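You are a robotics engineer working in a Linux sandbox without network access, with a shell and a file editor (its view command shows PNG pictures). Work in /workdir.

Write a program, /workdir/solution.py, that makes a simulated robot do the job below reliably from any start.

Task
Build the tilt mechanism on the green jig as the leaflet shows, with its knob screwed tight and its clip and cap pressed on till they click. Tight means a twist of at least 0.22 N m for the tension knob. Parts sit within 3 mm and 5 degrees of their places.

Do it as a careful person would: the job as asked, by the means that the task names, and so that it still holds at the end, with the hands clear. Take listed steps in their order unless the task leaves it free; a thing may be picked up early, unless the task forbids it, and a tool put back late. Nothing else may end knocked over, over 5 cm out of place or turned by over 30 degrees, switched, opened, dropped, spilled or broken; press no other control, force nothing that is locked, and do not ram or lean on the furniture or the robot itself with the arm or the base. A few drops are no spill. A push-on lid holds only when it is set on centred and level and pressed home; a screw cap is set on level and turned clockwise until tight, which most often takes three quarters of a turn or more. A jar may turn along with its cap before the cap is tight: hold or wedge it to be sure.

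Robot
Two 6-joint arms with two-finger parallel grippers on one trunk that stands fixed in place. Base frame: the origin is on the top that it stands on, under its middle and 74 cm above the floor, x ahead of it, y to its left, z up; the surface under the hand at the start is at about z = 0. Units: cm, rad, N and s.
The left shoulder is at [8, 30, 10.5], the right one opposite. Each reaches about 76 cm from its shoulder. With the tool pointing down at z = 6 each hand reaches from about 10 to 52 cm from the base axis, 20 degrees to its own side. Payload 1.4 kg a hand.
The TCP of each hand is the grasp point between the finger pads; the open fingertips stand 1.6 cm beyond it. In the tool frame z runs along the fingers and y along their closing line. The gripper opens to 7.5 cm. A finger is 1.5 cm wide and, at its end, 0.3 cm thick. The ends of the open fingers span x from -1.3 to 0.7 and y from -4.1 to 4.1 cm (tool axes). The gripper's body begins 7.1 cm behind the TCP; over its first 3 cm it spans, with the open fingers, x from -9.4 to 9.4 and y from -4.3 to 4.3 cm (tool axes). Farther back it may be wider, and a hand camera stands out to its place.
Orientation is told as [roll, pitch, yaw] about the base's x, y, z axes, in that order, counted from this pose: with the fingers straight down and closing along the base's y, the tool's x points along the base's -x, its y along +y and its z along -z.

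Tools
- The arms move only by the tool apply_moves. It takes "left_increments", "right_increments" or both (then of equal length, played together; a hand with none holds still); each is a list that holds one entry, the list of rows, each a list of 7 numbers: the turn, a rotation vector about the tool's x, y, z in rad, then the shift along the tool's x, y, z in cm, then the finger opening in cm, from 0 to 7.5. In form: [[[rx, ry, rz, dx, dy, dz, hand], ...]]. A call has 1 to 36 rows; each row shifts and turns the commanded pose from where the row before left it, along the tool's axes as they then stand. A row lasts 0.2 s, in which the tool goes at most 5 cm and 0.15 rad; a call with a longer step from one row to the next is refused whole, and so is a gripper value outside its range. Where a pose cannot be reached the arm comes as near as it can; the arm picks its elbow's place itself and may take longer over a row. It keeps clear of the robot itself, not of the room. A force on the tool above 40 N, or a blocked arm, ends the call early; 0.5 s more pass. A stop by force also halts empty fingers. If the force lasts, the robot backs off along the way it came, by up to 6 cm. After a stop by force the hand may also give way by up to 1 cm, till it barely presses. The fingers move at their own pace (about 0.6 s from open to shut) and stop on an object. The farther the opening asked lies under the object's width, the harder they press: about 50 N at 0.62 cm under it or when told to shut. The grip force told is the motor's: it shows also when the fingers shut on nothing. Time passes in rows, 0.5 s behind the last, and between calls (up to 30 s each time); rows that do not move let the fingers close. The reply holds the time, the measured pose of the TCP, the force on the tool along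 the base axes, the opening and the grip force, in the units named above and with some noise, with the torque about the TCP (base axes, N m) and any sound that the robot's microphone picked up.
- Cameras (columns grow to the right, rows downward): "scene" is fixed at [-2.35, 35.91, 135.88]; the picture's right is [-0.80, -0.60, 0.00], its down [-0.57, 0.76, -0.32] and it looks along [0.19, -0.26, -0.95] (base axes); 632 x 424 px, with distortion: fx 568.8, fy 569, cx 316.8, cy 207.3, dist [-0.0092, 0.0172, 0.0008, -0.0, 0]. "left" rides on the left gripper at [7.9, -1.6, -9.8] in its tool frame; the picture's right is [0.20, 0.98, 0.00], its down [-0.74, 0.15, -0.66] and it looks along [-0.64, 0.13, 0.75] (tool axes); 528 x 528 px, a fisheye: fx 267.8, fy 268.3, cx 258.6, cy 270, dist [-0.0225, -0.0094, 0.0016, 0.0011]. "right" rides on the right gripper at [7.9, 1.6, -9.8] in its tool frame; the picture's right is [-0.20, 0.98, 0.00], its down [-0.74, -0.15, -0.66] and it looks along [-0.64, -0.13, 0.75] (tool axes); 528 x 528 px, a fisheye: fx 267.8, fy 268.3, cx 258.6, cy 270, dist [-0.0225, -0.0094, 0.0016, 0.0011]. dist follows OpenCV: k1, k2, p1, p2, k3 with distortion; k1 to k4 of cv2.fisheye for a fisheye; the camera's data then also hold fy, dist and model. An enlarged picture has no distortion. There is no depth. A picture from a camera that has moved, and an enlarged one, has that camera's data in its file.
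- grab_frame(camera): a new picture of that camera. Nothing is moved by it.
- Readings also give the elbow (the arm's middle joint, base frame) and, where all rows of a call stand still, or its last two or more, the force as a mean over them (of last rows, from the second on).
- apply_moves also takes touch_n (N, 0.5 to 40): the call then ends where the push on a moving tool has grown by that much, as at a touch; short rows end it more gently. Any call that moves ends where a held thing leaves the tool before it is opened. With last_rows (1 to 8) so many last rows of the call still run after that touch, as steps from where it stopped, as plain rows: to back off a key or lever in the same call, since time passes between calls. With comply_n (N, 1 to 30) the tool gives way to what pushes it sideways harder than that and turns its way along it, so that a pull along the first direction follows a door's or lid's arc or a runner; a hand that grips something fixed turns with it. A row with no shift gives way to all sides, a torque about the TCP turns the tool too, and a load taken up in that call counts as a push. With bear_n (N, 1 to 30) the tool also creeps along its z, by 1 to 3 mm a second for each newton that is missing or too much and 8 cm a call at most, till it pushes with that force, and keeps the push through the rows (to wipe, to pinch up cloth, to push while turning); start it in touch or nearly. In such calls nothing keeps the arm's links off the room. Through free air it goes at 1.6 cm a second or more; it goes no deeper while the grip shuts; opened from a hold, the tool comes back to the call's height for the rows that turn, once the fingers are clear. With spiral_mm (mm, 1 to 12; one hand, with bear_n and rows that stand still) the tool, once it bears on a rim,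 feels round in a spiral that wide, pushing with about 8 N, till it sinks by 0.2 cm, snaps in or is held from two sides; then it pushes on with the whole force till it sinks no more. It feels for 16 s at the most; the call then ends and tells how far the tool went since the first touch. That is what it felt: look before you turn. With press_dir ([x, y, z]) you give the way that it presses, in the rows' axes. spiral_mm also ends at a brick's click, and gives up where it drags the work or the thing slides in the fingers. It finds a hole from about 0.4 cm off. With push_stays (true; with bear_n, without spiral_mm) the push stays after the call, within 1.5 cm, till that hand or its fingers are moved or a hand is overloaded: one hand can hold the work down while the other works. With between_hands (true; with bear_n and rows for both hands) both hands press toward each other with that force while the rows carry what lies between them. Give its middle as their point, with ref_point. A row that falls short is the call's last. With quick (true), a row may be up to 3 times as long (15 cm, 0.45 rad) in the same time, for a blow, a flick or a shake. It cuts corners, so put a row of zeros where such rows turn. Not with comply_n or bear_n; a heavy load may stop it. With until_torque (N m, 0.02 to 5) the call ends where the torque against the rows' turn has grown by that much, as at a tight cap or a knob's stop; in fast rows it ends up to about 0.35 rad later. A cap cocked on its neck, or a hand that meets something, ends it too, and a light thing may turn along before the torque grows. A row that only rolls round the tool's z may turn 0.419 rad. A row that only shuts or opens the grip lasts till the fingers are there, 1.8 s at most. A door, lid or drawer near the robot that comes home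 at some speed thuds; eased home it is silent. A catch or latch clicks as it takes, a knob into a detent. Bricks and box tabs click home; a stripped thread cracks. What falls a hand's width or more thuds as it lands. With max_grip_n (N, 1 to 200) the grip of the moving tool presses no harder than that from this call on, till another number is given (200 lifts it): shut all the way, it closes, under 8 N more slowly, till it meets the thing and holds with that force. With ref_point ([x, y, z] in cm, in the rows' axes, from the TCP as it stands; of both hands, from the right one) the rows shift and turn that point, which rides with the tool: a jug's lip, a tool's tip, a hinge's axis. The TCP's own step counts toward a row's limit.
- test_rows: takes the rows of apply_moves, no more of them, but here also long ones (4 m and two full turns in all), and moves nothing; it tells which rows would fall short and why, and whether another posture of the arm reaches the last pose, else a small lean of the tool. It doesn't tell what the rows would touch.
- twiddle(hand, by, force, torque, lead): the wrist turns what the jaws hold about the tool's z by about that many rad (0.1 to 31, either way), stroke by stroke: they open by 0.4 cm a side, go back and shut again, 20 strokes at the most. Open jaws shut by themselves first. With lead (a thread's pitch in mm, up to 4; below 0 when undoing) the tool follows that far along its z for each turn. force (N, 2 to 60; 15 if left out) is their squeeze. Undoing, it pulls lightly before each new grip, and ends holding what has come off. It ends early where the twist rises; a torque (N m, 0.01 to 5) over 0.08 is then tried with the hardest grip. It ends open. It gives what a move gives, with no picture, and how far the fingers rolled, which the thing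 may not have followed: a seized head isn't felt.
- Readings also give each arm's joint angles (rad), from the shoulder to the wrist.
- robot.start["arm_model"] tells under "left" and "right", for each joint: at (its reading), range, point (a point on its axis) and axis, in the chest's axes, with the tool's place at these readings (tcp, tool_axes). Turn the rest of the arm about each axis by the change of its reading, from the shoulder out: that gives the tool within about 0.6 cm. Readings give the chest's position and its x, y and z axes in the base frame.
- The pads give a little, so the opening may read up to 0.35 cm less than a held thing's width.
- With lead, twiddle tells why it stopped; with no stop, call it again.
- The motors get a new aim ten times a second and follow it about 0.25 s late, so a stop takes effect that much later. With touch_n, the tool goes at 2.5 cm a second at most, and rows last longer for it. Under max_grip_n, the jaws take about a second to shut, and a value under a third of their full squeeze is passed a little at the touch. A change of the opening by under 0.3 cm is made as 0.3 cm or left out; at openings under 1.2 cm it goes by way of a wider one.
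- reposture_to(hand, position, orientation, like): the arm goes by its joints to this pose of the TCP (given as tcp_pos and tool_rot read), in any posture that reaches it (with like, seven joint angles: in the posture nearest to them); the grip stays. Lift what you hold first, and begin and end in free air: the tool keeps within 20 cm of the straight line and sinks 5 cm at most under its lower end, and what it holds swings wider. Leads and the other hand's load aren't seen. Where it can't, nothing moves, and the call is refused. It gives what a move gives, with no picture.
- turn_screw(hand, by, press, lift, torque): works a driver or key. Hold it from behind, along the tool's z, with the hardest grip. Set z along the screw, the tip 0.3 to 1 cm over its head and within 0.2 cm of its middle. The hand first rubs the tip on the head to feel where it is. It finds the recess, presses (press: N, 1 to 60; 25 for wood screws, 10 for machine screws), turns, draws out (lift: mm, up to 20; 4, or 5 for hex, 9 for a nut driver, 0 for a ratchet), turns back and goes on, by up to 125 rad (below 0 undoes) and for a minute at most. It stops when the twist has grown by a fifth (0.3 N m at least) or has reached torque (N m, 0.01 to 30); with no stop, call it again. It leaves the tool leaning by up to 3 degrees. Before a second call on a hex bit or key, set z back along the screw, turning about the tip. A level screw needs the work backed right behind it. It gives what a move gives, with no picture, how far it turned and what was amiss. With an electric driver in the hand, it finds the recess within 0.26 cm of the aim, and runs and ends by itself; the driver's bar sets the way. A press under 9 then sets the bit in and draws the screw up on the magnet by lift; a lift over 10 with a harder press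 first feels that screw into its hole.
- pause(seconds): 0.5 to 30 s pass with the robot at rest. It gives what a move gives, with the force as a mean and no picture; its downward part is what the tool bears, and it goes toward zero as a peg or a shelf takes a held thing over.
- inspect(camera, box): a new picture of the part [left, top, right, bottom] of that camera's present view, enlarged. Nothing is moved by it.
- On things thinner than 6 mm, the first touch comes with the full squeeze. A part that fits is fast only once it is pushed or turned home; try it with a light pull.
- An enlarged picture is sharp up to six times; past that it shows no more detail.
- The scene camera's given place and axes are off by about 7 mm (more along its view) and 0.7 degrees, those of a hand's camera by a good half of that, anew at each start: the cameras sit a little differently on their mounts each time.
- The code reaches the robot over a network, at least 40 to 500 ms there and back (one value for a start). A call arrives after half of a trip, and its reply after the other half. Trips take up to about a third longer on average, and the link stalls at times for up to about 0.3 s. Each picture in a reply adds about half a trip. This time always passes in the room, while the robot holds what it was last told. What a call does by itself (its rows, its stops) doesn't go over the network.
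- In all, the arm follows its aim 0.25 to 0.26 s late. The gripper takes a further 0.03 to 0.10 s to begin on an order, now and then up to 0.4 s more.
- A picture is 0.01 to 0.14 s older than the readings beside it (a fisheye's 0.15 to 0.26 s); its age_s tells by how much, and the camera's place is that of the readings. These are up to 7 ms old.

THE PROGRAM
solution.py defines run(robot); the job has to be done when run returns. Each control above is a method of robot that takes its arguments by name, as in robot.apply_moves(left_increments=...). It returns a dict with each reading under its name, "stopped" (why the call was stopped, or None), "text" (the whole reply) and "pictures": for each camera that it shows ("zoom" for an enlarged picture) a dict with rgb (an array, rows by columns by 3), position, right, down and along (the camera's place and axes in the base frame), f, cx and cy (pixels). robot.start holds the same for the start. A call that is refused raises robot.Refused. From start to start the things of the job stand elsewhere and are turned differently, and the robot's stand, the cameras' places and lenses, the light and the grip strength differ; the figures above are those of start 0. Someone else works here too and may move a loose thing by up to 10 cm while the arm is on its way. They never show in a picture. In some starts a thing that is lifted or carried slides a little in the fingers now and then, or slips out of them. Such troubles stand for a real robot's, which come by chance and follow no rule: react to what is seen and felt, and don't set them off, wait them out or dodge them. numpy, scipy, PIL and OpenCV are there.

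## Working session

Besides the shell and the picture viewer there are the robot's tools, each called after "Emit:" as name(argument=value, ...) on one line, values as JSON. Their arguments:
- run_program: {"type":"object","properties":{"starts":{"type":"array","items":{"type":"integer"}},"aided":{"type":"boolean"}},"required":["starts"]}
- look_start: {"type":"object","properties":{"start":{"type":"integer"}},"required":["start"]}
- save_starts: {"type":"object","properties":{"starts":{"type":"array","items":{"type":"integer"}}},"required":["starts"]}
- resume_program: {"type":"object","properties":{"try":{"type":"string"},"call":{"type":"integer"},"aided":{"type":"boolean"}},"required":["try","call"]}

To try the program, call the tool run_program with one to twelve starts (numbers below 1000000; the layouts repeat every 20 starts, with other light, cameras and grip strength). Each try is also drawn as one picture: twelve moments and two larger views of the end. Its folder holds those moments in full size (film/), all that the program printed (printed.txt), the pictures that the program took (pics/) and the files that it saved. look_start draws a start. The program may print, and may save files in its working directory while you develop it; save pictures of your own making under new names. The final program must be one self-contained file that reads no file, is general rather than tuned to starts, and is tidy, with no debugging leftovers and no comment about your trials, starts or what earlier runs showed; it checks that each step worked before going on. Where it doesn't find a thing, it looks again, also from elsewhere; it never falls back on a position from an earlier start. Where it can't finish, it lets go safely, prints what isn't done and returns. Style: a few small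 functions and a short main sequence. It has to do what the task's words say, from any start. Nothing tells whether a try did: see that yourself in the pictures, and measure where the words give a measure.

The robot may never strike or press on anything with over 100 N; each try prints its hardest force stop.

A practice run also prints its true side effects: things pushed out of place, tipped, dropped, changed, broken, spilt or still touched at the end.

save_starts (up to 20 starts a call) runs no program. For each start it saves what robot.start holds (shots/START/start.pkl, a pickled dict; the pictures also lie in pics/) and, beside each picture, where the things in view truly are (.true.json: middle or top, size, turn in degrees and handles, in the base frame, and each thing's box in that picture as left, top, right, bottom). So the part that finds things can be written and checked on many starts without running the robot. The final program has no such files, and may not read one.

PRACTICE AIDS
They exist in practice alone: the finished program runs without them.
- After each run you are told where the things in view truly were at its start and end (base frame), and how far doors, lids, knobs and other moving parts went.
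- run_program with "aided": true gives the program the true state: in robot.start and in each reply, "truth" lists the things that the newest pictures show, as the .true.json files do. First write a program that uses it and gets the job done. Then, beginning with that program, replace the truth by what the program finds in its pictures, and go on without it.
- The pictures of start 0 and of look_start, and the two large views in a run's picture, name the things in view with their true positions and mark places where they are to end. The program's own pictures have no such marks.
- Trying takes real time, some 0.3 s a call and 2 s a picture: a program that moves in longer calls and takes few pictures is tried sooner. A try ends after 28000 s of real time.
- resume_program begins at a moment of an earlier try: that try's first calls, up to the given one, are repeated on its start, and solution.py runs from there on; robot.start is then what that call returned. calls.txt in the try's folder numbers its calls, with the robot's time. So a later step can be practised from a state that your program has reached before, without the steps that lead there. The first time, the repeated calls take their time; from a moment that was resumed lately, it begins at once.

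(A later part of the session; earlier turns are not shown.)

```bash
cd /workdir/src; cat c_models.py; cat d_arm.py
```

```text
# ---------------------------------------------------------------- the hand, the jig and the parts

STUD = np.array([0.0, -6.2, 0.0])
STUD_TOP = 12.1
PIVOT = np.array([0.0, -0.47, 4.0])
TIPS = np.array([0.2, 0.0, 1.6])
ROUND, SIDE = 24, np.pi / 2
ALL_YAWS, ALL_LEANS, BOTH_WAYS = np.arange(ROUND) * np.pi / 12, np.arange(-3.15, 3.1, 0.1), (0.0, np.pi)
GREEN, BLUE, WHITE = np.array([-0.8, 1.2, -0.4]), np.array([-0.7, 0.0, 0.7]), np.full(3, 0.58)


@functools.lru_cache(maxsize=None)
def hand_shape(width, side):
    """The gripper at this opening with its camera, in the tool's frame; only the fingers have marks."""
    hand = Shape()
    for way in (-1, 1):
        def at(x, out, z):
            return np.array([x, way * (width / 2 + out), z])
        hand.line(at(0.5, 0, 1.6), at(-0.48, 0, 1.6), pitch=0.1).line(at(-0.48, 0, 1.6), at(-2.51, 0, -0.9), pitch=0.15)
        hand.line(at(0.66, 0, 1.6), at(0.66, 0.26, 1.6), pitch=0.08)
        hand.line(at(0.7, 0.31, 1.4), at(0.7, 0.754, -1.164), pitch=0.15)
        hand.line(at(0.7, 0.754, -1.164), at(0.77, 1.449, -3), pitch=0.15)
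        tip, waist, root = ([at(x, out, z) for x in xs for out in outs] for z, xs, outs in (
            (1.6, (-0.48, 0.66), (0, 0.26)), (-1.16, (-2.72, 0.7), (0, 0.75)), (-6, (-9, 0.75), (0.2, 2.6))))
        hand.solid(np.array(tip + waist)).solid(np.array(waist + root))
    hand.block((-9.5, 0.7), (-4.3, 4.3), (-9, -6.4)).block((-8, -1), (-3.2, 3.2), (-18, -9))
    return hand


@functools.lru_cache(maxsize=None)
def camera_shape(side):
    return Shape().block((6, 11.2), (-1.6 * side - 2.2, -1.6 * side + 2.2), (-13.5, -8.2))


def jig_shape():
    jig = Shape().block((-8.98, 8.98), (-11.98, 11.98), (0.06, 0.95)).block((-7.6, 7.6), (-10.2, 10.2), (0.9, 1.3))
    jig.slab(rectangle(0, 0, 9.0, 11.98), 0.09, 0.93, GREEN).slab(rectangle(0, 0, 7.6, 10.2), 1.0, 1.3, -GREEN)
    jig.loop(rectangle(-5.2, -5.5, 0.815, 2.216, 1.32), WHITE, 0.2)
    for x, y in rectangle(0, 0, 6.0, 8.8):
        jig.ring((x, y, 2.1), 0.2, tint=WHITE)
    for way in (-1, 1):
        jig.solid(np.array([(way * x, PIVOT[1] + y, z) for x in (2.93, 3.3)
                            for y, z in ((-2.6, 1.3), (2.6, 1.3), (-1.5, 5.3), (1.5, 5.3))]))
    jig.ring(STUD + 2.8 * Z, 1.11, tint=WHITE).solid(np.vstack([STUD + 1.1 * circle(Z, 12) + Z * z for z in (1.3, 2.78)]))
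    return jig.round([(0.395, 2.8), (0.395, STUD_TOP - 0.1), (0.3, STUD_TOP)], middle=STUD)


def jig_rim():
    rim = Shape()
    for way in (-1, 1):
        rim.block((way * 7.6, way * 9), (-12, 12), (0.5, 1)).block((-9, 9), (way * 10.2, way * 12), (0.5, 1))
    return rim


def leaflet_shape():
    sheet = np.array([(-9.6, -21, 0.3), (-9.6, 21, 0.3), (3.5, 21, 26.5), (3.5, -21, 26.5)])
    leaflet = Shape().loop(sheet, pitch=1.0).block((-9.6, 9.6), (-21, 21), (0, 0.3))
    return leaflet.solid(np.vstack([sheet, [(3.5, -10, 0), (3.5, 10, 0)]]))


def rest_shape():
    """The wooden rest of the pin and the clip, in the pin's frame."""
    return Shape().block((-0.5, 7.5), (-6.9, 2.1), (-2.6, -1.6)).block((1.0, 7.0), (-0.8, 0.8), (-1.6, 0.1))


def robot_shape():
    """The mast and the arms' feet, in the base frame."""
    body = Shape().round([(5.5, 0), (5.5, 3)]).round([(3.5, 3), (3.5, 40)])
    for way in (-1, 1):
        body.round([(5.5, 0), (5.5, 15)], middle=np.array([6, 30 * way, 0])).block((3.5, 10.5), (20 * way, 40 * way), (0, 0.6))
    return body


def washer_shape(radius, height, hole, bevel):
    washer = Shape().round([(radius, bevel), (radius, height - bevel)])
    return washer.ring(Z * (height - bevel), hole).ring(Z * bevel, hole)


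def cup_shape():
    cup = Shape().tube(Z * 0.03, Z * 1.15, 2.1).ring(Z * 0.03, 2.1).ring(Z * 1.15, 2.1)
    cup.ring(Z * 1.2, 1.877).ring(Z * 1.1, 1.777).ring(Z * 0.3, 0.464).ring(Z * 0.03, 0.464)
    spokes = circle(Z, 12)
    for start, end in zip(spokes, np.roll(spokes, 1, axis=0)):
        cup.solid(np.array([radius * spoke + Z * z for spoke in (start, end) for radius in (1.85, 2.1) for z in (0.1, 1.12)]))
    return cup.solid(np.vstack([2.1 * spokes + Z * z for z in (0.03, 0.27)]))


def spring_shape():
    spring = Shape().slab(1.7 * circle(Z, 48)[:, :2], 0.24, 3.76, BLUE).tube(Z * 0.24, Z * 3.76, 1.7, tint=BLUE)
    return spring.solid(np.vstack([1.7 * circle(Z, 16) + Z * z for z in (0.24, 3.76)]))


def knob_shape():
    angles = np.arange(48) * np.pi / 24
    spokes = np.c_[np.cos(angles), np.sin(angles), np.zeros(48)]
    knob = Shape().ring(Z * 3.0, 1.11)
    for radius, z in ((2.37, 0.02), (2.37, 2.79), (2.17, 3.0)):
        knob.loop(spokes * (radius + 0.094 * np.cos(8 * angles))[:, None] + Z * z)
    for spoke in spokes[::6]:
        knob.tube(1.74 * spoke + Z * 0.1, 1.74 * spoke + Z * 2.7, 0.725)
    return knob.solid(np.vstack([radius * spokes[::6] + Z * z for radius, z in ((2.47, 0), (2.47, 2.75), (2.25, 2.97))]))


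def cap_shape():
    return Shape().round([(1.6, 0.79), (1.6, 1.59), (1.4, 1.8)]).round([(1.03, 0.08), (1.03, 0.79)])


def housing_shape():
    housing = Shape().prism(rectangle(-6.255, 0, 8.615, 2.8), 0.03, 2.58).ring(Z * 2.58, 0.43)
    housing.round([(1.865, 2.58), (1.865, 5.19)], middle=-10.14 * X).ring((-10.14, 0, 5.19), 1.508)
    return housing.ring((-5.7, -2.8, 1.25), 0.43, Y).ring((-5.7, 2.8, 1.25), 0.43, Y)


def lever_shape():
    lever = Shape().pillow((-1.22, 1.22), (-1.1, 1.1), (0.0, 1.4), 0.14)
    for start, end in ((-9.11, -1.22), (1.22, 3.08)):
        lever.round([(0.4, start), (0.4, end)], X, 0.87 * Z)
    paddle = np.array([(-9.11, -0.89), (-9.11, 0.89), (-13.33, 1.47), (-13.94, 0.98), (-13.94, -0.98), (-13.33, -1.47)])
    return lever.slab(paddle, 0.2, 1.35, -WHITE, 0.2).solid(np.array([(x, y, z) for x, y in paddle for z in (0.2, 1.35)]))


def pin_shape():
    pin = Shape().round([(0.79, -1.475), (0.9, -1.37), (0.9, -0.08)], X).round([(0.403, 0), (0.403, 6.72)], X)
    return pin.round([(0.288, 6.72), (0.288, 7.59)], X).round([(0.403, 7.59), (0.403, 7.7), (0.2, 8.25)], X)


def clip_shape():
    clip = Shape().prism(rectangle(0, 0, 0.594, 1.186), 4.456, 5.58).prism(rectangle(0, 0, 0.329, 1.2), 3.054, 4.456)
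    for way in (-1, 1):
        clip.prism(rectangle(0, way * 0.755, 0.329, 0.445), 0.0, 3.054)
    return clip


class Hold:
    """A way to hold a part: a point on it, its width there, the hand's yaws and leans, and how far the tips go past."""

    def __init__(self, point, width, yaws=ALL_YAWS, leans=np.arange(-0.25, 0.7, 0.1), depth=0.0, cost=0.0, force=200):
        self.point, self.width, self.leans, self.cost, self.force = point, width, np.array(leans), cost, force
        self.allowed = np.isin(np.arange(ROUND), np.round(np.multiply(yaws, 12 / np.pi)) % ROUND)[:, None]
        self.grasps = np.array([[hand_pose(point, yaw, lean) @ pose(depth * Z - TIPS) for lean in leans] for yaw in ALL_YAWS])


class Thing:
    """Something to be found: its shape, its height where it lies about, and its colour beside the table's.

    The colour is (brightness, red over green, green over blue, spread of the brightness), as logarithms.
    It is looked for on the patch, which is the whole shape if none is given.
    """

    def __init__(self, name, shape, colour, symmetry=1, lying=0.0, patch=None):
        self.name, self.shape, self.colour, self.symmetry, self.lying = name, shape, np.array(colour), symmetry, lying
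        self.patch = patch or shape
        self.middle = (self.patch.skin.min(axis=0) + self.patch.skin.max(axis=0)) / 2
        self.size = norm(self.patch.skin - self.middle, axis=1).max()

    def spread(self, guess, height):
        """How unsure the pose is while the thing stands somewhere near a guess."""
        yaw = 0.001 if self.symmetry == ROUND else 0.3 * self.symmetry
        return np.array([0.01, 0.01, yaw if guess[2, 2] > 0.99 else 0.3, 3.0, 3.0, height])


class Falls:
    """How a part may lie after a fall: the angles about a hinge at which it rests, and further ways to hold it then.

    Where it leans on something, it is looked for at the slants, which are angles about the hinge and across it.
    """

    def __init__(self, rests, slants, holds, hinge=Y, reversible=False, sway=0.3):
        self.rests, self.slants, self.holds, self.hinge, self.reversible = rests, list(slants), holds, hinge, reversible
        self.sway = 0.3 ** 2 * np.eye(3) + (sway ** 2 - 0.3 ** 2) * np.outer(hinge, hinge)

    def spread(self, frame):
        return block_diag(frame[:3, :3] @ self.sway @ frame[:3, :3].T, 4 * np.eye(3))


class Part(Thing):
    """A thing to be built in: its seat on the jig, the step at which it enters there, and the ways to hold it."""

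    def __init__(self, name, shape, colour, seat, entry, holds, falls, symmetry=1, lying=0.0):
        super().__init__(name, shape, colour, symmetry, lying)
        self.seat, self.mouth, self.holds, self.falls = seat, norm(entry), holds, falls
        self.way = -entry / self.mouth
        self.flip = pivoted(self.middle, np.pi * X)

    def before(self, margin):
        """The step from the seat to where the part is this far from entering."""
        return -(self.mouth + margin) * self.way

    def turned_like(self, frame, other):
        """The pose that looks the same as frame and is turned most like the other."""
        if self.falls.reversible and frame[:3, 2] @ other[:3, 2] < 0:
            frame = frame @ self.flip
        turn = heading(inv(frame) @ other)
        return frame @ flat(yaw=turn if self.symmetry == ROUND else turn - wrap(turn, 2 * np.pi / self.symmetry))

    def misfit(self, frame):
        """How far this pose is from the seat: the turn, the distance along the part's way, and that across it."""
        miss = gap(self.seat, self.turned_like(frame, self.seat))
        return norm(miss[:3]), -miss[3:] @ self.way, norm(np.cross(miss[3:], self.way))

    def sits(self, frame):
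        return (np.abs(self.misfit(frame)) < (0.07, 0.6, 0.7)).all()

    def has_entered(self, frame):
        return (np.array(self.misfit(frame)) < (0.4, self.mouth + 0.5, 1.5)).all()

    def grounded(self, frame):
        """This pose lowered onto the table."""
        return shifted(frame, -Z * (frame[2, 3] if frame[2, 2] > 0.9999 else carry(frame, self.shape.skin)[:, 2].min()))

    def tipped(self, angle):
        return self.grounded(pose(axes=rot(angle * self.falls.hinge)))

    def laid(self, frame):
        """The pose in which the part comes to rest when it is let go like this over the table."""
        spins = [np.arctan2(-frame[2, 1], -frame[2, 0])] if self.symmetry > 2 else np.pi * np.arange(self.symmetry)
        ups = [frame[:3, :3] @ rot(Z * spin) @ rot(-angle * self.falls.hinge) @ Z for angle in self.falls.rests for spin in spins]
        up = max(ups, key=lambda one: one[2])
        return self.grounded(pivoted(carry(frame, self.middle), unit(np.cross(up, Z)) * np.arccos(min(up[2], 1))) @ frame)

    def disorder(self, frame):
        """0 if the part lies as the parts are laid out, 1 if it rests otherwise on the table, 2 if it leans on something."""
        if frame[2, 2] > 0.997 and abs(frame[2, 3] - self.lying) < 0.9:
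            return 0
        return 1 if norm(gap(frame, self.laid(frame)) * [14, 14, 14, 0, 0, 1]) < 0.9 else 2

    def spread(self, guess, height):
        return np.maximum(super().spread(guess, height), np.repeat([0.06 * (self.disorder(guess) == 2), 0], 3))


def slants(angles, *pitches):
    return list(itertools.product(angles, (0, *pitches, *np.negative(pitches))))


def round_part(name, shape, colour, seat, mouth, width, tips, waist, rests, symmetry=ROUND, force=200):
    """A round part that goes straight down into its seat; it is held at the height tips, or across its waist."""
    hold = Hold(tips * Z, width, ALL_YAWS[::ROUND // symmetry], force=force)
    spare = Hold(waist * Z, width, leans=ALL_LEANS, depth=min(waist - tips, 0.7), cost=0.4, force=force)
    falls = Falls(rests, slants(np.arange(0, max(rests) + 0.1, np.pi / 10)), [spare], Y, np.pi not in rests)
    return Part(name, shape, colour, pose(seat), mouth * Z, [hold], falls, symmetry)


def on_stud(height):
    return STUD + height * Z, STUD_TOP - height


JIG = Thing("green jig", jig_shape(), (-0.3, -0.38, 0.07, 0.5), patch=jig_rim())
ROBOT, LEAFLET, REST = robot_shape(), leaflet_shape(), rest_shape()
STOP = round_part("rubber stop", washer_shape(1.1, 1.5, 0.4, 0.1), (0.37, -0.08, -0.08, 0.35), (0, 7.4, 1.3), 1.1,
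                  2.2, 0.45, 0.75, (0, SIDE), force=18)
LEVER = Part("height lever", lever_shape(), (-0.3, -0.11, -0.18, 1.0), flat((0.08, 4.07, 1.3)), 1.15 * Z,
             [Hold(0.35 * Z, 2.2, BOTH_WAYS, (0.15, 0.25, 0.35, 0.45, 0.55))],
             Falls((0,), slants((0,), 0.2, 0.45),
                   [Hold(0.35 * Z, 2.2, BOTH_WAYS, cost=1.1), Hold((-5, 0, 0.45), 0.8, BOTH_WAYS, cost=1.2)], X, sway=0.02))
HOUSING = Part("rocker housing", housing_shape(), (-0.1, -0.13, -0.2, 0.5), flat(STUD + (-0.08, 0.05, 2.8), -SIDE), 9.3 * Z,
               [Hold((-10.14, 0, 3.0), 3.73, (SIDE - off, SIDE + off), cost=off) for off in ALL_YAWS[:5]],
               Falls((0, SIDE, -SIDE), slants(np.arange(-5, 6) * np.pi / 8, 0.22) + slants((-0.8, -0.4, 0, 0.4, 0.8), 0.47, 0.72),
                     [Hold((-10.14, 0, 4.0), 3.73, (SIDE, -SIDE), ALL_LEANS, 0.7, 0.6),
                      Hold((-6.0, 0, 0.7), 5.6, BOTH_WAYS, np.arange(-0.35, 0.5, 0.1), cost=2.0)], X))
PIN = Part("pivot pin", pin_shape(), (-0.2, 0.08, 0.45, 0.6), flat(PIVOT - 3.3 * X), -8.25 * X,
           [Hold((-1.0, 0, -0.55), 1.8, (0.0,), (0.45, 0.55))],
           Falls((0.064,), slants((-0.8, -0.35, 0.064, 0.45, 0.9)),
                 [Hold(-0.75 * X, 1.8, BOTH_WAYS, ALL_LEANS, 0.5, 1.1), Hold(2.5 * X, 0.8, BOTH_WAYS, ALL_LEANS, 0.4, 1.2)]),
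           lying=2.6)
CLIP = Part("pin clip", clip_shape(), (-0.25, 0.7, -0.05, 0.6), flat(PIVOT * Y + (3.85, 0, 1.3)), 4.0 * Z,
            [Hold(4.6 * Z, 2.37, BOTH_WAYS), Hold(4.6 * Z, 1.19, (-SIDE, SIDE), cost=0.12)],
            Falls((1.511,), slants((-0.3, 0, 0.3, 1.1, 1.511, 1.9), 0.2), [Hold(4.9 * Z, 2.37, BOTH_WAYS, ALL_LEANS, 0.3, 0.12)]),
            symmetry=2, lying=1.0)
CUP = round_part("spring cup", cup_shape(), (0.2, -0.11, -0.15, 0.6), *on_stud(5.38), 4.2, 0.35, 0.6, (0, SIDE, np.pi))
SPRING = round_part("tension spring", spring_shape(), (-0.3, -0.36, -0.52, 0.6), *on_stud(5.68), 3.4, 1.4, 2.0, (0, SIDE))
DISC = round_part("thrust disc", washer_shape(1.9, 0.9, 0.43, 0.08), (0.5, -0.1, -0.13, 0.35), *on_stud(9.68),
                  3.8, 0.3, 0.45, (0, SIDE))
KNOB = round_part("tension knob", knob_shape(), (-0.75, -0.11, -0.19, 0.45), *on_stud(10.58), 4.99, 0.6, 1.5, (0, SIDE, np.pi), 8)
CAP = round_part("knob cap", cap_shape(), (-0.1, 0.38, 0.5, 0.5), STUD + 12.8 * Z, 0.8, 3.2, 1.0, 1.3, (0, 0.9, SIDE, np.pi))
PARTS = [STOP, LEVER, HOUSING, PIN, CLIP, CUP, SPRING, DISC, KNOB, CAP]


# ---------------------------------------------------------------- arms

FLAW_SPREAD = np.r_[[0.04] * 6, 1e-4, [7e-4] * 3, [2e-3] * 2, [0.007] * 3, [0.6] * 3, 0.002, 0.002, 0.02, 1.5, 1.5, 0.1]
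VIEW_SPREAD = np.r_[[0.004] * 3, [0.1] * 3]
TOUCH = 12.0
SHORTFALL = re.compile(r"out of reach.*?row (\d+).*?short by ([\d.]+) cm and ([\d.]+) rad")


class Chain:
    """An arm's nominal kinematics in the base frame, for many postures at once."""

    def __init__(self, model, chest):
        used = np.any(model["axis"], axis=1)
        self.rest, self.limits = np.array(model["at"])[used], np.array(model["range"])[used]
        self.points = carry(chest, np.array(model["point"])[used])
        self.axes = np.array(model["axis"])[used] @ chest[:3, :3].T
        self.axes /= norm(self.axes, axis=1, keepdims=True)
        self.tool = chest @ pose(model["tcp"], squared(model["tool_axes"]))
        self.twists = np.zeros((6, 4, 4))
        for twist, point, axis in zip(self.twists, self.points, self.axes):
            twist[:3, :3], twist[:3, 3] = np.cross(np.eye(3), axis), np.cross(point, axis)

    def links(self, joints):
        """The points on the joints' axes, these axes, and the tool's pose."""
        angles = (joints - self.rest)[..., None, None]
        turns = np.eye(4) + np.sin(angles) * self.twists + (1 - np.cos(angles)) * (self.twists @ self.twists)
        for joint in range(1, 6):
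            turns[..., joint, :, :] = turns[..., joint - 1, :, :] @ turns[..., joint, :, :]
        points = (turns[..., :3, :3] @ self.points[..., None])[..., 0] + turns[..., :3, 3]
        return points, (turns[..., :3, :3] @ self.axes[..., None])[..., 0], turns[..., 5, :, :] @ self.tool

    def forward(self, joints):
        """The tool's pose, and for each joint how it turns and shifts the tool."""
        points, axes, tool = self.links(joints)
        return tool, np.concatenate([axes, np.cross(axes, tool[..., None, :3, 3] - points)], axis=-1)

    def solve(self, goals, joints, forward=None):
        """Joint angles for these poses, and how far they stay inside their limits (-1 if there are none)."""
        weights = np.r_[[20.0] * 3, [1.0] * 3]
        for _ in range(25):
            tool, rates = (forward or self.forward)(joints)
            miss, rates = gap(tool, goals) * weights, rates * weights
            if np.abs(miss).max() < 1e-3:
                break
            step = np.linalg.solve(rates @ np.swapaxes(rates, -1, -2) + np.eye(6), rates @ miss[..., None])[..., 0]
            joints = joints + step / np.maximum(1, np.abs(step).max(axis=-1, keepdims=True) / 0.4)
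        slack = np.minimum(joints - self.limits[:, 0], self.limits[:, 1] - joints).min(axis=-1)
        return joints, np.where(norm(miss, axis=-1) < 0.02, slack, -1.0)

    def seeds(self, goals):
        """Rough joint angles for these poses of the base frame."""
        wrist = carry(inv(self.tool), self.points[5])
        out = goals[..., :3, :3] @ wrist + goals[..., :3, 3] - self.points[0]
        bearing = np.arctan2(out[..., 1], out[..., 0])
        yaw = np.arctan2(-goals[..., 0, 1], goals[..., 1, 1])
        joints = np.broadcast_to(self.rest, bearing.shape + (6,)).copy()
        joints[..., 0] = bearing * self.axes[0, 2]
        joints[..., 5] = wrap(yaw - bearing) * self.axes[5, 2]
        return joints


class Arm:
    """One arm with its hand camera. What it sees of the jig and of its own fingers corrects its poses."""

    height_error = 0.4

    def __init__(self, robot, name):
        start = robot.start
        self.robot, self.name, self.side = robot, name, 1 if name == "left" else -1
        self.chain = Chain(start["arm_model"][name], pose(start["chest position"], squared(start["chest axes"])))
        self.base, self.flaws, self.views, self.finger_fit = np.eye(4), np.zeros(24), [], None
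        self.joints, self.grip, self.sounds, self.taboos = self.chain.rest, 7.5, [], []
        self.read(start)
        self.aim = self.reading
        self.given_mount = inv(self.reading) @ camera_pose(start["pictures"][name])

    def read(self, reply):
        axes = Rotation.from_euler("xyz", reply[self.name + "_tool_rot"]).as_matrix() @ DOWN
        self.reading = pose(reply[self.name + "_tcp_pos"], axes)
        self.joints = self.chain.solve(self.reading, np.delete(reply[self.name + "_joint angles"], 2))[0]
        self.width, self.force = reply[self.name + "_grip_width"], np.array(reply[self.name + "_ft_force"])
        self.torque = np.array(reply[self.name + "_wrist_torque"])
        self.sounds += [line for line in reply["text"].splitlines() if line.startswith("heard")]
        self.reply = reply

    def forward(self, joints, flaws=None):
        """The tool's true pose: the joints have offsets and sag, and the jig is not quite where it seemed."""
        flaws = self.flaws if flaws is None else flaws
        sag = self.chain.forward(joints)[1][..., 5] * flaws[6:12]
        tool, rates = self.chain.forward(joints + flaws[:6] + sag)
        return nudged(self.base, flaws[18:]) @ tool, rates

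    def mount(self, flaws=None):
        flaws = self.flaws if flaws is None else flaws
        return inv(nudged(np.eye(4), flaws[12:18])) @ self.given_mount

    @property
    def tool(self):
        return self.forward(self.joints)[0]

    def solve(self, goals, joints=None):
        return self.chain.solve(goals, self.chain.seeds(inv(self.base) @ goals) if joints is None else joints, self.forward)

    def elbow_room(self, joints, load=()):
        """How far the hand, its camera and its load stay from the upper arm, and the forearm from the mast."""
        points, _, tools = self.chain.links(joints)
        shoulder, elbow, wrist = (points[..., joint, :] for joint in (1, 2, 4))
        upper = np.concatenate([np.linspace(shoulder - 6 * Z, shoulder, 3), np.linspace(shoulder, elbow, 8)])
        upper = ((upper - tools[..., :3, 3])[..., None, :] @ tools[..., :3, :3])[..., 0, :]
        return np.min([hand_shape(6.0, self.side).distance(upper).min(axis=0) - 4.0,
                       camera_shape(self.side).distance(upper).min(axis=0) - 3.0,
                       norm(np.linspace(elbow, wrist, 8)[..., :2], axis=-1).min(axis=0) - 9,
                       *(shape.distance(carry(inv(place), upper)).min(axis=0) - 5.5 for shape, place in load)], axis=0)

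    def reach(self, goals, joints=None):
        """Like solve, with less slack near a straight elbow, near the robot's body and near poses that have failed."""
        joints, slack = self.solve(goals, joints)
        novelty = [norm(gap(taboo, goals) * [12, 12, 12, 1, 1, 1], axis=-1) / 50 for taboo in self.taboos]
        return joints, np.min([slack, joints[..., 2] - 0.33, self.elbow_room(joints) / 20, *novelty], axis=0)

    def calibrate(self):
        """Fits the flaws to all views of the jig and to the view of the fingers."""
        def misses(scaled):
            flaws, result = scaled * FLAW_SPREAD, [scaled]
            if self.views:
                joints, cameras = (np.array(column) for column in zip(*self.views))
                result.append((gap(self.forward(joints, flaws)[0], cameras @ inv(self.mount(flaws))) / VIEW_SPREAD).ravel())
            if self.finger_fit:
                weights = np.linalg.cholesky(inv(self.finger_fit.covariance + np.diag(VIEW_SPREAD / 10) ** 2)).T
                result.append(weights @ gap(nudged(np.eye(4), flaws[12:18]), self.finger_fit.pose))
            return np.concatenate(result)
        self.flaws = least_squares(misses, self.flaws / FLAW_SPREAD, loss="soft_l1", f_scale=3.0, max_nfev=20).x * FLAW_SPREAD

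    def look(self, point=None, radius=0.0):
        tool = self.tool
        hand = (hand_shape(round(self.width, 1), self.side), tool)
        return shoot(self.robot, self.name, tool @ self.mount(), point, radius, [hand])

    def rest(self, seconds=0.5):
        self.read(self.robot.pause(seconds=seconds))

    def row_to(self, aim):
        """The row that takes the commanded pose to aim, rounded as the robot takes it."""
        step = inv(self.aim) @ aim
        turn, shift = rotvec(step).round(3), step[:3, 3].round(2)
        self.aim = self.aim @ pose(shift, rot(turn))
        return [*turn.tolist(), *shift.tolist(), self.grip]

    def can_take(self, tools):
        """Asks the robot whether the arm can go through these poses; if not, it keeps away from them from now on."""
        aim, postures = self.aim, self.solve(np.array(tools))[0]
        postures = np.vstack([np.linspace(self.joints, postures[0], 16)[1:-1], postures])
        rows = [self.row_to(tool) for tool in self.chain.forward(postures)[0]]
        self.aim = aim
        if "body" in self.robot.test_rows(**{self.name + "_increments": [rows]})["text"]:
            self.taboos += tools
            note("TABOO", self.name, tools[0][:3, 3])
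            return False
        return True

    def play(self, aims, **options):
        """Leads the commanded pose through these nominal poses; tells whether the tool has followed it all the way."""
        rows, passed = [], [self.aim]
        for aim in aims:
            start, step = self.aim, gap(self.aim, aim)
            count = int(max(norm(step[:3]) / 0.145, norm(step[3:]) / 4.5)) + 1
            for row in range(count):
                rows.append(self.row_to(nudged(start, step * (row + 1) / count)))
                passed.append(self.aim)
        for first in range(0, len(rows), 36):
            self.read(self.robot.apply_moves(**{self.name + "_increments": [rows[first:first + 36]]}, **options))
            if not self.has_followed(passed[first:first + 37]):
                return False
        return True

    def has_followed(self, aims):
        """Whether the last call has led the tool through these poses. Notes where the commanded pose has got to."""
        short = SHORTFALL.search(self.reply["text"])
        if self.reply["stopped"]:
            self.aim = self.reading
            return False
        if short:
            row, cm, rad = int(short[1]), float(short[2]), float(short[3])
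            turn, shift = gap(aims[row], aims[row - 1]).reshape(2, 3)
            self.aim = nudged(aims[row], np.r_[unit(turn) * min(rad, norm(turn)), unit(shift) * min(cm, norm(shift))])
            self.rest()
            self.taboos.append(self.tool)
            return False
        self.aim = aims[-1]
        return np.abs(gap(self.aim, self.reading) * [20, 20, 20, 1, 1, 1]).max() < 3.0

    def swing(self, postures, pace=3.0):
        """Goes through these postures, straight in the joints."""
        aims, here = [], self.chain.solve(self.aim, self.joints)[0]
        for posture in postures:
            probe = self.chain.forward(np.linspace(here, posture, 13))[0]
            steps = gap(probe[:-1], probe[1:])
            count = 12 * max(norm(steps[:, :3], axis=1).max() / 0.11, norm(steps[:, 3:], axis=1).max() / pace)
            aims += list(self.chain.forward(np.linspace(here, posture, int(count) + 2)[1:])[0])
            here = posture
        return self.play(aims)

    def trace(self, tools, **options):
        """Leads the tool through these true poses, one to a row."""
        return self.play(self.chain.forward(self.solve(tools, np.tile(self.joints, (len(tools), 1)))[0])[0], **options)

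    def error(self, goal):
        """The step from the pose that is read now to the one that would be read at the goal."""
        return gap(self.reading, self.chain.forward(self.solve(goal, self.joints)[0])[0])

    def move(self, step, pace=1.5, **options):
        count = int(max(norm(step[3:]) / pace, norm(step[:3]) / 0.08)) + 1
        return self.play([nudged(self.aim, step * row / count) for row in range(1, count + 1)], **options)

    def glide(self, goal, pace=1.5, **options):
        """Goes straight to the goal, leaving behind whatever the arm pressed with."""
        return self.move(self.error(goal) + gap(self.aim, self.reading), pace, **options)

    def settle(self, goal, within=0.1, weights=np.ones(3), pace=1.5):
        """Glides to the goal and makes up for the joints' friction, in half steps since they stick and slip."""
        free = norm(self.error(goal)[3:]) < 0.4 or self.glide(goal, pace)
        for _ in range(7):
            error = self.error(goal)
            if self.force[2] > TOUCH:
                error[5] = max(error[5], 0)
            if not free or norm(error * np.r_[4, 4, 4, weights]) < within or self.force[2] > 1.6 * TOUCH:
                break
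            free = self.move(0.55 * error)
        return free

    def fingers(self, opening, **options):
        self.grip = float(np.clip(opening, 0, 7.5))
        return self.play([self.aim], **options)
```

```bash
cd /workdir/runs; for s in 192 205; do echo == $s; grep 'TROUBLE\|plan \|>>\| fallen\|hover\| grip \|PRACT\|FED\|CONFIRM\|THUMB\|NO PLAN\|HUNCH\|SITS\|CHECKPOINT' 034_start$s/notes.txt | cut -c1-210 | awk '/CHECKPOINT.*pin/{p=1} p' | head -70; done
```

```text
== 192
 369 CHECKPOINT pivot pin
 374 plan pivot pin 2.20 right 1.80 2.00 0.30 0.45 [-3.30 -0.47 4.00] [0.00 0.00 0.00] goal tilt 0.00 True
 378 hover [-0.04 0.13 -0.41 -0.17 0.63 0.15]
 388 grip 1.67 52.80 [0.30 2.70 2.50] [-0.87 0.00 1.40]
 391 CHECKPOINT pivot pin held
 391 PRACTICE DROP at row 20 of 29
 392 TROUBLE the pivot pin has slipped out of the fingers
 399 fallen pivot pin scene 0.33 62.21 2 est-true [-8.56 -17.15 1.22] tilt 81 est tilt 13.22
 400 fallen pivot pin scene 0.70 105.00 2 est-true [-0.27 -0.30 -0.58] tilt 81 est tilt 2.62
 401 fallen pivot pin scene 0.41 76.58 2 est-true [-8.45 -17.11 1.31] tilt 81 est tilt 16.25
 415 fallen pivot pin left 0.38 55.80 1 est-true [-1.95 0.22 -0.90] tilt 81 est tilt 3.67
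 416 fallen pivot pin left 0.49 59.44 2 est-true [-1.71 0.33 0.16] tilt 81 est tilt 28.37
 417 fallen pivot pin left 0.37 54.30 2 est-true [-2.63 -2.53 2.44] tilt 81 est tilt 46.53
 422 fallen pivot pin left 0.56 85.27 2 est-true [-0.09 0.94 1.26] tilt 81 est tilt 23.77
 424 fallen pivot pin left 0.44 79.80 1 est-true [-7.35 0.35 -0.94] tilt 81 est tilt 3.69
 425 fallen pivot pin left 0.38 45.91 2 est-true [-4.18 -1.67 0.46] tilt 81 est tilt 18.93
 426 fallen pivot pin left 0.46 56.72 2 est-true [0.60 -4.20 0.36] tilt 81 est tilt 20.57
 431 fallen pivot pin left 0.56 52.36 2 est-true [-0.64 -0.00 -0.52] tilt 81 est tilt 4.72
 432 fallen pivot pin left 0.36 65.08 2 est-true [-1.54 -3.54 3.07] tilt 81 est tilt 46.68
 433 fallen pivot pin left 0.33 58.54 2 est-true [-4.39 2.27 -0.16] tilt 81 est tilt 21.80
 434 fallen pivot pin left 0.18 36.42 1 est-true [-5.84 -1.64 -0.93] tilt 81 est tilt 3.67
 439 fallen pivot pin left 0.56 84.37 2 est-true [0.43 0.81 1.53] tilt 81 est tilt 21.63
 440 fallen pivot pin left 0.37 62.43 2 est-true [-3.35 -4.43 3.04] tilt 81 est tilt 46.67
 441 fallen pivot pin left 0.41 43.98 2 est-true [-2.06 1.69 0.42] tilt 81 est tilt 19.67
 442 fallen pivot pin left 0.42 77.77 0 est-true [-2.13 -1.89 1.58] tilt 81 est tilt 1.68
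 457 fallen pivot pin right 0.69 75.75 1 est-true [-1.42 0.01 -1.05] tilt 81 est tilt 3.66
 459 plan pivot pin 8.53 right 1.80 2.00 0.66 0.55 [-3.30 -0.47 4.00] [0.00 0.00 0.00] goal tilt 0.00 True
 463 fallen pivot pin right 0.61 107.57 2 est-true [-0.12 0.30 -0.45] tilt 81 est tilt 5.09
 463 hover [4.73 -7.38 -11.35 0.98 0.81 0.13]
 465 plan pivot pin 12.27 right 1.80 1.40 0.46 0.45 [-20.16 9.84 0.88] [0.00 0.00 0.00] goal tilt 0.06 False
 469 fallen pivot pin right 0.68 126.13 2 est-true [-0.12 0.13 -0.36] tilt 81 est tilt 6.29
 469 hover [0.62 -1.03 -1.08 -0.02 -0.12 0.03]
 485 grip 1.65 53.20 [-2.00 -4.90 1.70] [-1.06 -0.01 1.53]
 496 plan pivot pin 9.36 right 1.80 2.00 0.79 0.45 [-3.30 -0.47 4.00] [0.00 0.00 0.00] goal tilt 0.00 True
 500 fallen pivot pin right 0.76 136.65 1 est-true [-0.32 0.32 0.23] tilt 93 est tilt 3.82
 500 hover [-0.11 0.11 0.33 -0.01 0.30 0.25]
 515 grip 1.65 53.20 [-1.60 -7.60 -0.60] [-0.79 -0.00 1.50]
 518 CHECKPOINT pivot pin held
 559 FED pivot pin 0.38 False [0.25 2.67 0.35 -0.38 -0.02 0.03] TRUE [-0.20 -0.50 4.00] yaw -90.0 tilt 91
 564 CONFIRM pivot pin 0.74 [-0.01 0.56 1.16 -0.50 0.22 0.05] TRUE [-0.30 -0.50 3.90] yaw -89.0 tilt 90
 564 CHECKPOINT pin clip
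 570 plan pin clip 2.61 left 1.19 2.00 -1.29 0.45 [3.85 -0.47 1.30] [0.00 0.00 0.00] goal tilt 0.00 True
 576 hover [0.06 -0.39 1.49 0.16 -0.57 0.10]
 586 grip 1.12 52.90 [1.90 -3.00 2.40] [2.26 0.01 5.66]
 589 CHECKPOINT pin clip held
 770 TROUBLE the pin clip doesn't go into its seat
 795 THUMB pivot pin False [-0.70 3.71 0.96 0.09 -0.26 -0.05] TRUE [0.20 -0.50 3.90] yaw -90.0 tilt 90
 799 plan pin clip 2.61 left 1.19 2.00 -1.27 0.45 [3.85 -0.47 1.30] [0.00 0.00 0.00] goal tilt 0.00 True
 805 hover [0.00 0.04 4.72 -1.30 2.51 -0.01]
 807 plan pin clip 2.61 left 1.19 2.00 -1.18 0.45 [3.85 -0.47 1.30] [0.00 0.00 0.00] goal tilt 0.00 True
 811 hover [-0.02 -0.01 4.75 -0.38 0.34 -0.06]
 823 grip 0.00 41.30 [-1.20 1.60 0.40] [2.25 0.03 5.64]
 823 TROUBLE the pin clip isn't between the fingers
 830 fallen pin clip scene 0.59 108.52 2 est-true [0.23 1.47 -0.91] tilt 90 est tilt 113.65
 832 plan pin clip 24.15 left 2.37 1.40 -1.33 1.95 [-14.00 17.21 0.33] [0.00 0.00 0.00] goal tilt 1.51 False
 836 fallen pin clip left 0.56 73.46 2 est-true [-0.06 2.41 0.46] tilt 90 est tilt 14.34
 836 hover [96.11 25.10 2.22 -0.69 2.76 -2.45]
 838 plan pin clip 15.03 left 2.37 1.40 -1.29 0.25 [3.85 -0.47 1.30] [0.00 0.00 0.00] goal tilt 0.00 True
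 842 fallen pin clip left 0.50 77.53 2 est-true [-0.22 2.80 0.28] tilt 90 est tilt 108.30
 842 hover [117.18 36.19 2.55 -1.21 3.56 3.40]
 844 plan pin clip 16.95 left 2.37 1.40 -1.26 2.15 [-14.00 17.21 0.33] [0.00 0.00 0.00] goal tilt 1.51 False
 848 fallen pin clip left 0.42 69.58 2 est-true [0.16 1.48 -0.61] tilt 90 est tilt 107.39
 848 hover [-0.39 -1.63 1.91 0.27 -1.35 -0.94]
 868 grip 0.53 53.30 [-1.70 3.60 0.10] [5.51 0.02 -0.83]
 868 TROUBLE the pin clip isn't between the fingers
 870 NO PLAN pin clip [-18.39 -13.64 2.42] 2
 874 fallen pin clip scene 0.52 95.17 2 est-true [0.05 1.59 -0.87] tilt 90 est tilt 114.47
 876 plan pin clip 29.18 left 2.37 1.00 -1.28 1.95 [-14.00 17.21 0.33] [0.00 0.00 0.00] goal tilt 1.51 False
 880 fallen pin clip left 0.52 74.14 2 est-true [1.02 2.66 1.97] tilt 90 est tilt 21.88
 880 hover [127.72 36.76 14.04 0.39 4.52 -0.90]
== 205
 306 CHECKPOINT pivot pin
 311 plan pivot pin 1.55 left 1.80 2.00 -0.02 0.45 [-3.30 -0.47 4.00] [0.00 0.00 0.00] goal tilt 0.00 True
 316 hover [-0.00 -0.05 0.33 0.15 -0.07 0.17]
 326 grip 1.66 57.40 [-2.80 3.80 0.30] [-0.92 0.00 1.48]
 329 CHECKPOINT pivot pin held
 345 PRACTICE DROP at row 1 of 5
 346 TROUBLE the pivot pin isn't between the fingers
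 352 fallen pivot pin scene 0.70 71.00 2 est-true [-0.25 -0.09 -0.93] tilt 70 est tilt 11.38
 354 plan pivot pin 12.03 left 1.80 1.40 -0.01 0.15 [-19.84 -1.84 0.88] [0.00 0.00 0.00] goal tilt 0.06 False
 358 fallen pivot pin left 0.78 117.47 2 est-true [-0.23 0.01 -0.44] tilt 70 est tilt 17.87
 358 hover [-0.40 -6.49 1.65 0.11 0.01 0.15]
 369 grip 1.66 57.30 [1.00 -0.60 0.40] [-0.53 0.00 1.06]
 386 plan pivot pin 8.77 left 1.80 2.00 -2.36 0.45 [-3.30 -0.47 4.00] [0.00 0.00 0.00] goal tilt 0.00 True
 390 fallen pivot pin left 0.79 142.21 1 est-true [-0.20 -0.10 -0.04] tilt 94 est tilt 3.53
 390 hover [-0.10 0.09 6.49 -0.86 0.53 -0.03]
 401 grip 1.66 57.20 [-2.70 0.90 -0.70] [-0.89 0.01 1.44]
 404 CHECKPOINT pivot pin held
 438 FED pivot pin 0.36 False [0.32 3.01 -0.27 -0.36 -0.01 0.00] TRUE [-0.30 -0.50 4.00] yaw 95.0 tilt 91
 443 CONFIRM pivot pin 0.75 [-0.00 0.72 -0.07 -0.39 -0.05 0.02] TRUE [-0.30 -0.50 3.90] yaw 91.0 tilt 90
 443 CHECKPOINT pin clip
 448 plan pin clip 1.53 left 2.37 2.00 0.02 0.45 [3.85 -0.47 1.30] [0.00 0.00 0.00] goal tilt 0.00 True
 455 hover [-0.08 -0.05 1.01 0.58 0.07 0.06]
 465 grip 2.31 56.90 [-4.00 4.60 -1.30] [2.35 0.01 5.81]
 468 CHECKPOINT pin clip held
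 485 PRACTICE DROP at row 0 of 5
 497    >> apply_moves stopped in row 1 (left hand): the force on the tool passed its limit at 44 N (the readings are from after the stop); the commanded pose is now the measured one
 501 FED pin clip 1.96 False [0.12 -3.83 -0.64 0.39 -0.03 1.96] TRUE [3.80 -0.60 6.20] yaw -90.0 tilt 5
 720 TROUBLE the pin clip doesn't go into its seat
 745 THUMB pivot pin False [0.06 2.81 -1.00 -0.03 0.03 0.02] TRUE [0.20 -0.50 4.00] yaw 84.0 tilt 89
 749 plan pin clip 1.34 left 2.37 2.00 -0.00 0.45 [3.85 -0.47 1.30] [0.00 0.00 0.00] goal tilt 0.00 True
 753 hover [-0.06 0.01 -0.54 -3.03 -0.94 -0.12]
 755 plan pin clip 1.18 left 2.37 2.00 -0.01 0.45 [3.85 -0.47 1.30] [0.00 0.00 0.00] goal tilt 0.00 True
 759 hover [0.20 0.10 3.95 -0.07 -0.14 0.10]
 778 grip 0.00 39.00 [-0.90 0.70 -0.90] [2.19 0.02 5.68]
 778 TROUBLE the pin clip isn't between the fingers
 785 fallen pin clip scene 0.64 114.97 2 est-true [0.11 -0.27 -0.57] tilt 102 est tilt 99.45
 787 plan pin clip 29.18 left 2.37 1.00 -0.39 1.65 [-18.00 13.21 0.33] [0.00 0.00 0.00] goal tilt 1.51 False
 792 fallen pin clip left 0.58 89.09 2 est-true [-0.14 -0.29 0.05] tilt 102 est tilt 98.35
 792 hover [7.73 -1.84 0.25 -0.26 -0.07 0.56]
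 810 grip 2.30 57.20 [-4.30 5.20 -0.30] [-4.76 0.03 0.80]
 822 plan pin clip 11.79 left 2.37 2.00 1.57 0.95 [3.85 -0.47 1.30] [0.00 0.00 0.00] goal tilt 0.00 True
 826 fallen pin clip left 0.69 83.98 1 est-true [-0.63 -0.16 -0.14] tilt 86 est tilt 86.62
 826 hover [-0.05 0.05 -1.58 -0.51 -0.06 -0.13]
 839 grip 2.25 57.20 [1.20 0.80 0.40] [3.60 -0.03 5.46]
 842 CHECKPOINT pin clip held
 891 FED pin clip 0.22 False [-2.52 -9.91 3.81 1.41 -0.07 0.22] TRUE [4.10 -0.50 4.20] yaw 93.0 tilt 6
 923    >> apply_moves stopped in row 1 (left hand): the held thing left the tool; the commanded pose is now the measured one
 925 TROUBLE the pin clip isn't between the fingers
 931 fallen pin clip scene 0.84 43.00 2 est-true [0.70 -0.20 -1.62] tilt 0 est tilt 2.44
 933 plan pin clip 1.13 left 2.37 1.40 0.00 0.25 [3.85 -0.47 1.30] [0.00 0.00 0.00] goal tilt 0.00 True
 937 fallen pin clip left 0.65 44.28 2 est-true [-0.50 0.36 -0.28] tilt 0 est tilt 55.77
 937 hover [-3.05 53.77 -2.66 -3.41 0.50 2.57]
 939 plan pin clip 13.85 left 2.37 1.40 -0.03 1.15 [-18.00 13.21 0.33] [0.00 0.00 0.00] goal tilt 1.51 False
 943 fallen pin clip left 0.84 46.16 2 est-true [0.88 -0.16 -2.40] tilt 0 est tilt 55.52
 943 hover [0.46 -0.25 -0.15 1.38 -0.51 -2.13]
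 945 plan pin clip 13.88 left 2.37 1.40 -0.03 1.25 [-18.00 13.21 0.33] [0.00 0.00 0.00] goal tilt 1.51 False
 949 fallen pin clip left 0.80 45.38 2 est-true [1.32 -0.09 -1.69] tilt 0 est tilt 63.90
 949 hover [1.96 8.36 0.84 0.24 0.09 1.06]
 966 grip 0.00 43.80 [0.60 -0.60 0.10] [4.87 0.01 2.76]
 966 TROUBLE the pin clip isn't between the fingers
 972 fallen pin clip scene 0.82 42.00 2 est-true [0.72 -0.21 -1.66] tilt 0 est tilt 2.40
 974 plan pin clip 1.12 left 2.37 1.40 0.00 0.25 [3.85 -0.47 1.30] [0.00 0.00 0.00] goal tilt 0.00 True
 978 fallen pin clip left 0.63 43.12 2 est-true [-0.48 0.35 -0.26] tilt 0 est tilt 55.72
 978 hover [-2.80 53.77 -2.42 -3.41 0.50 2.62]
 980 plan pin clip 13.87 left 2.37 1.40 -0.03 1.15 [-18.00 13.21 0.33] [0.00 0.00 0.00] goal tilt 1.51 False
 984 fallen pin clip left 0.85 47.00 2 est-true [0.55 -0.12 -1.97] tilt 0 est tilt 56.35
 984 hover [0.75 0.63 0.24 1.01 -0.46 -1.69]
1000 grip 0.00 44.20 [5.60 -0.90 1.40] [4.61 0.01 3.16]
1000 TROUBLE the pin clip isn't between the fingers
1006 fallen pin clip scene 0.82 42.00 2 est-true [0.71 -0.20 -1.65] tilt 0 est tilt 2.49
```

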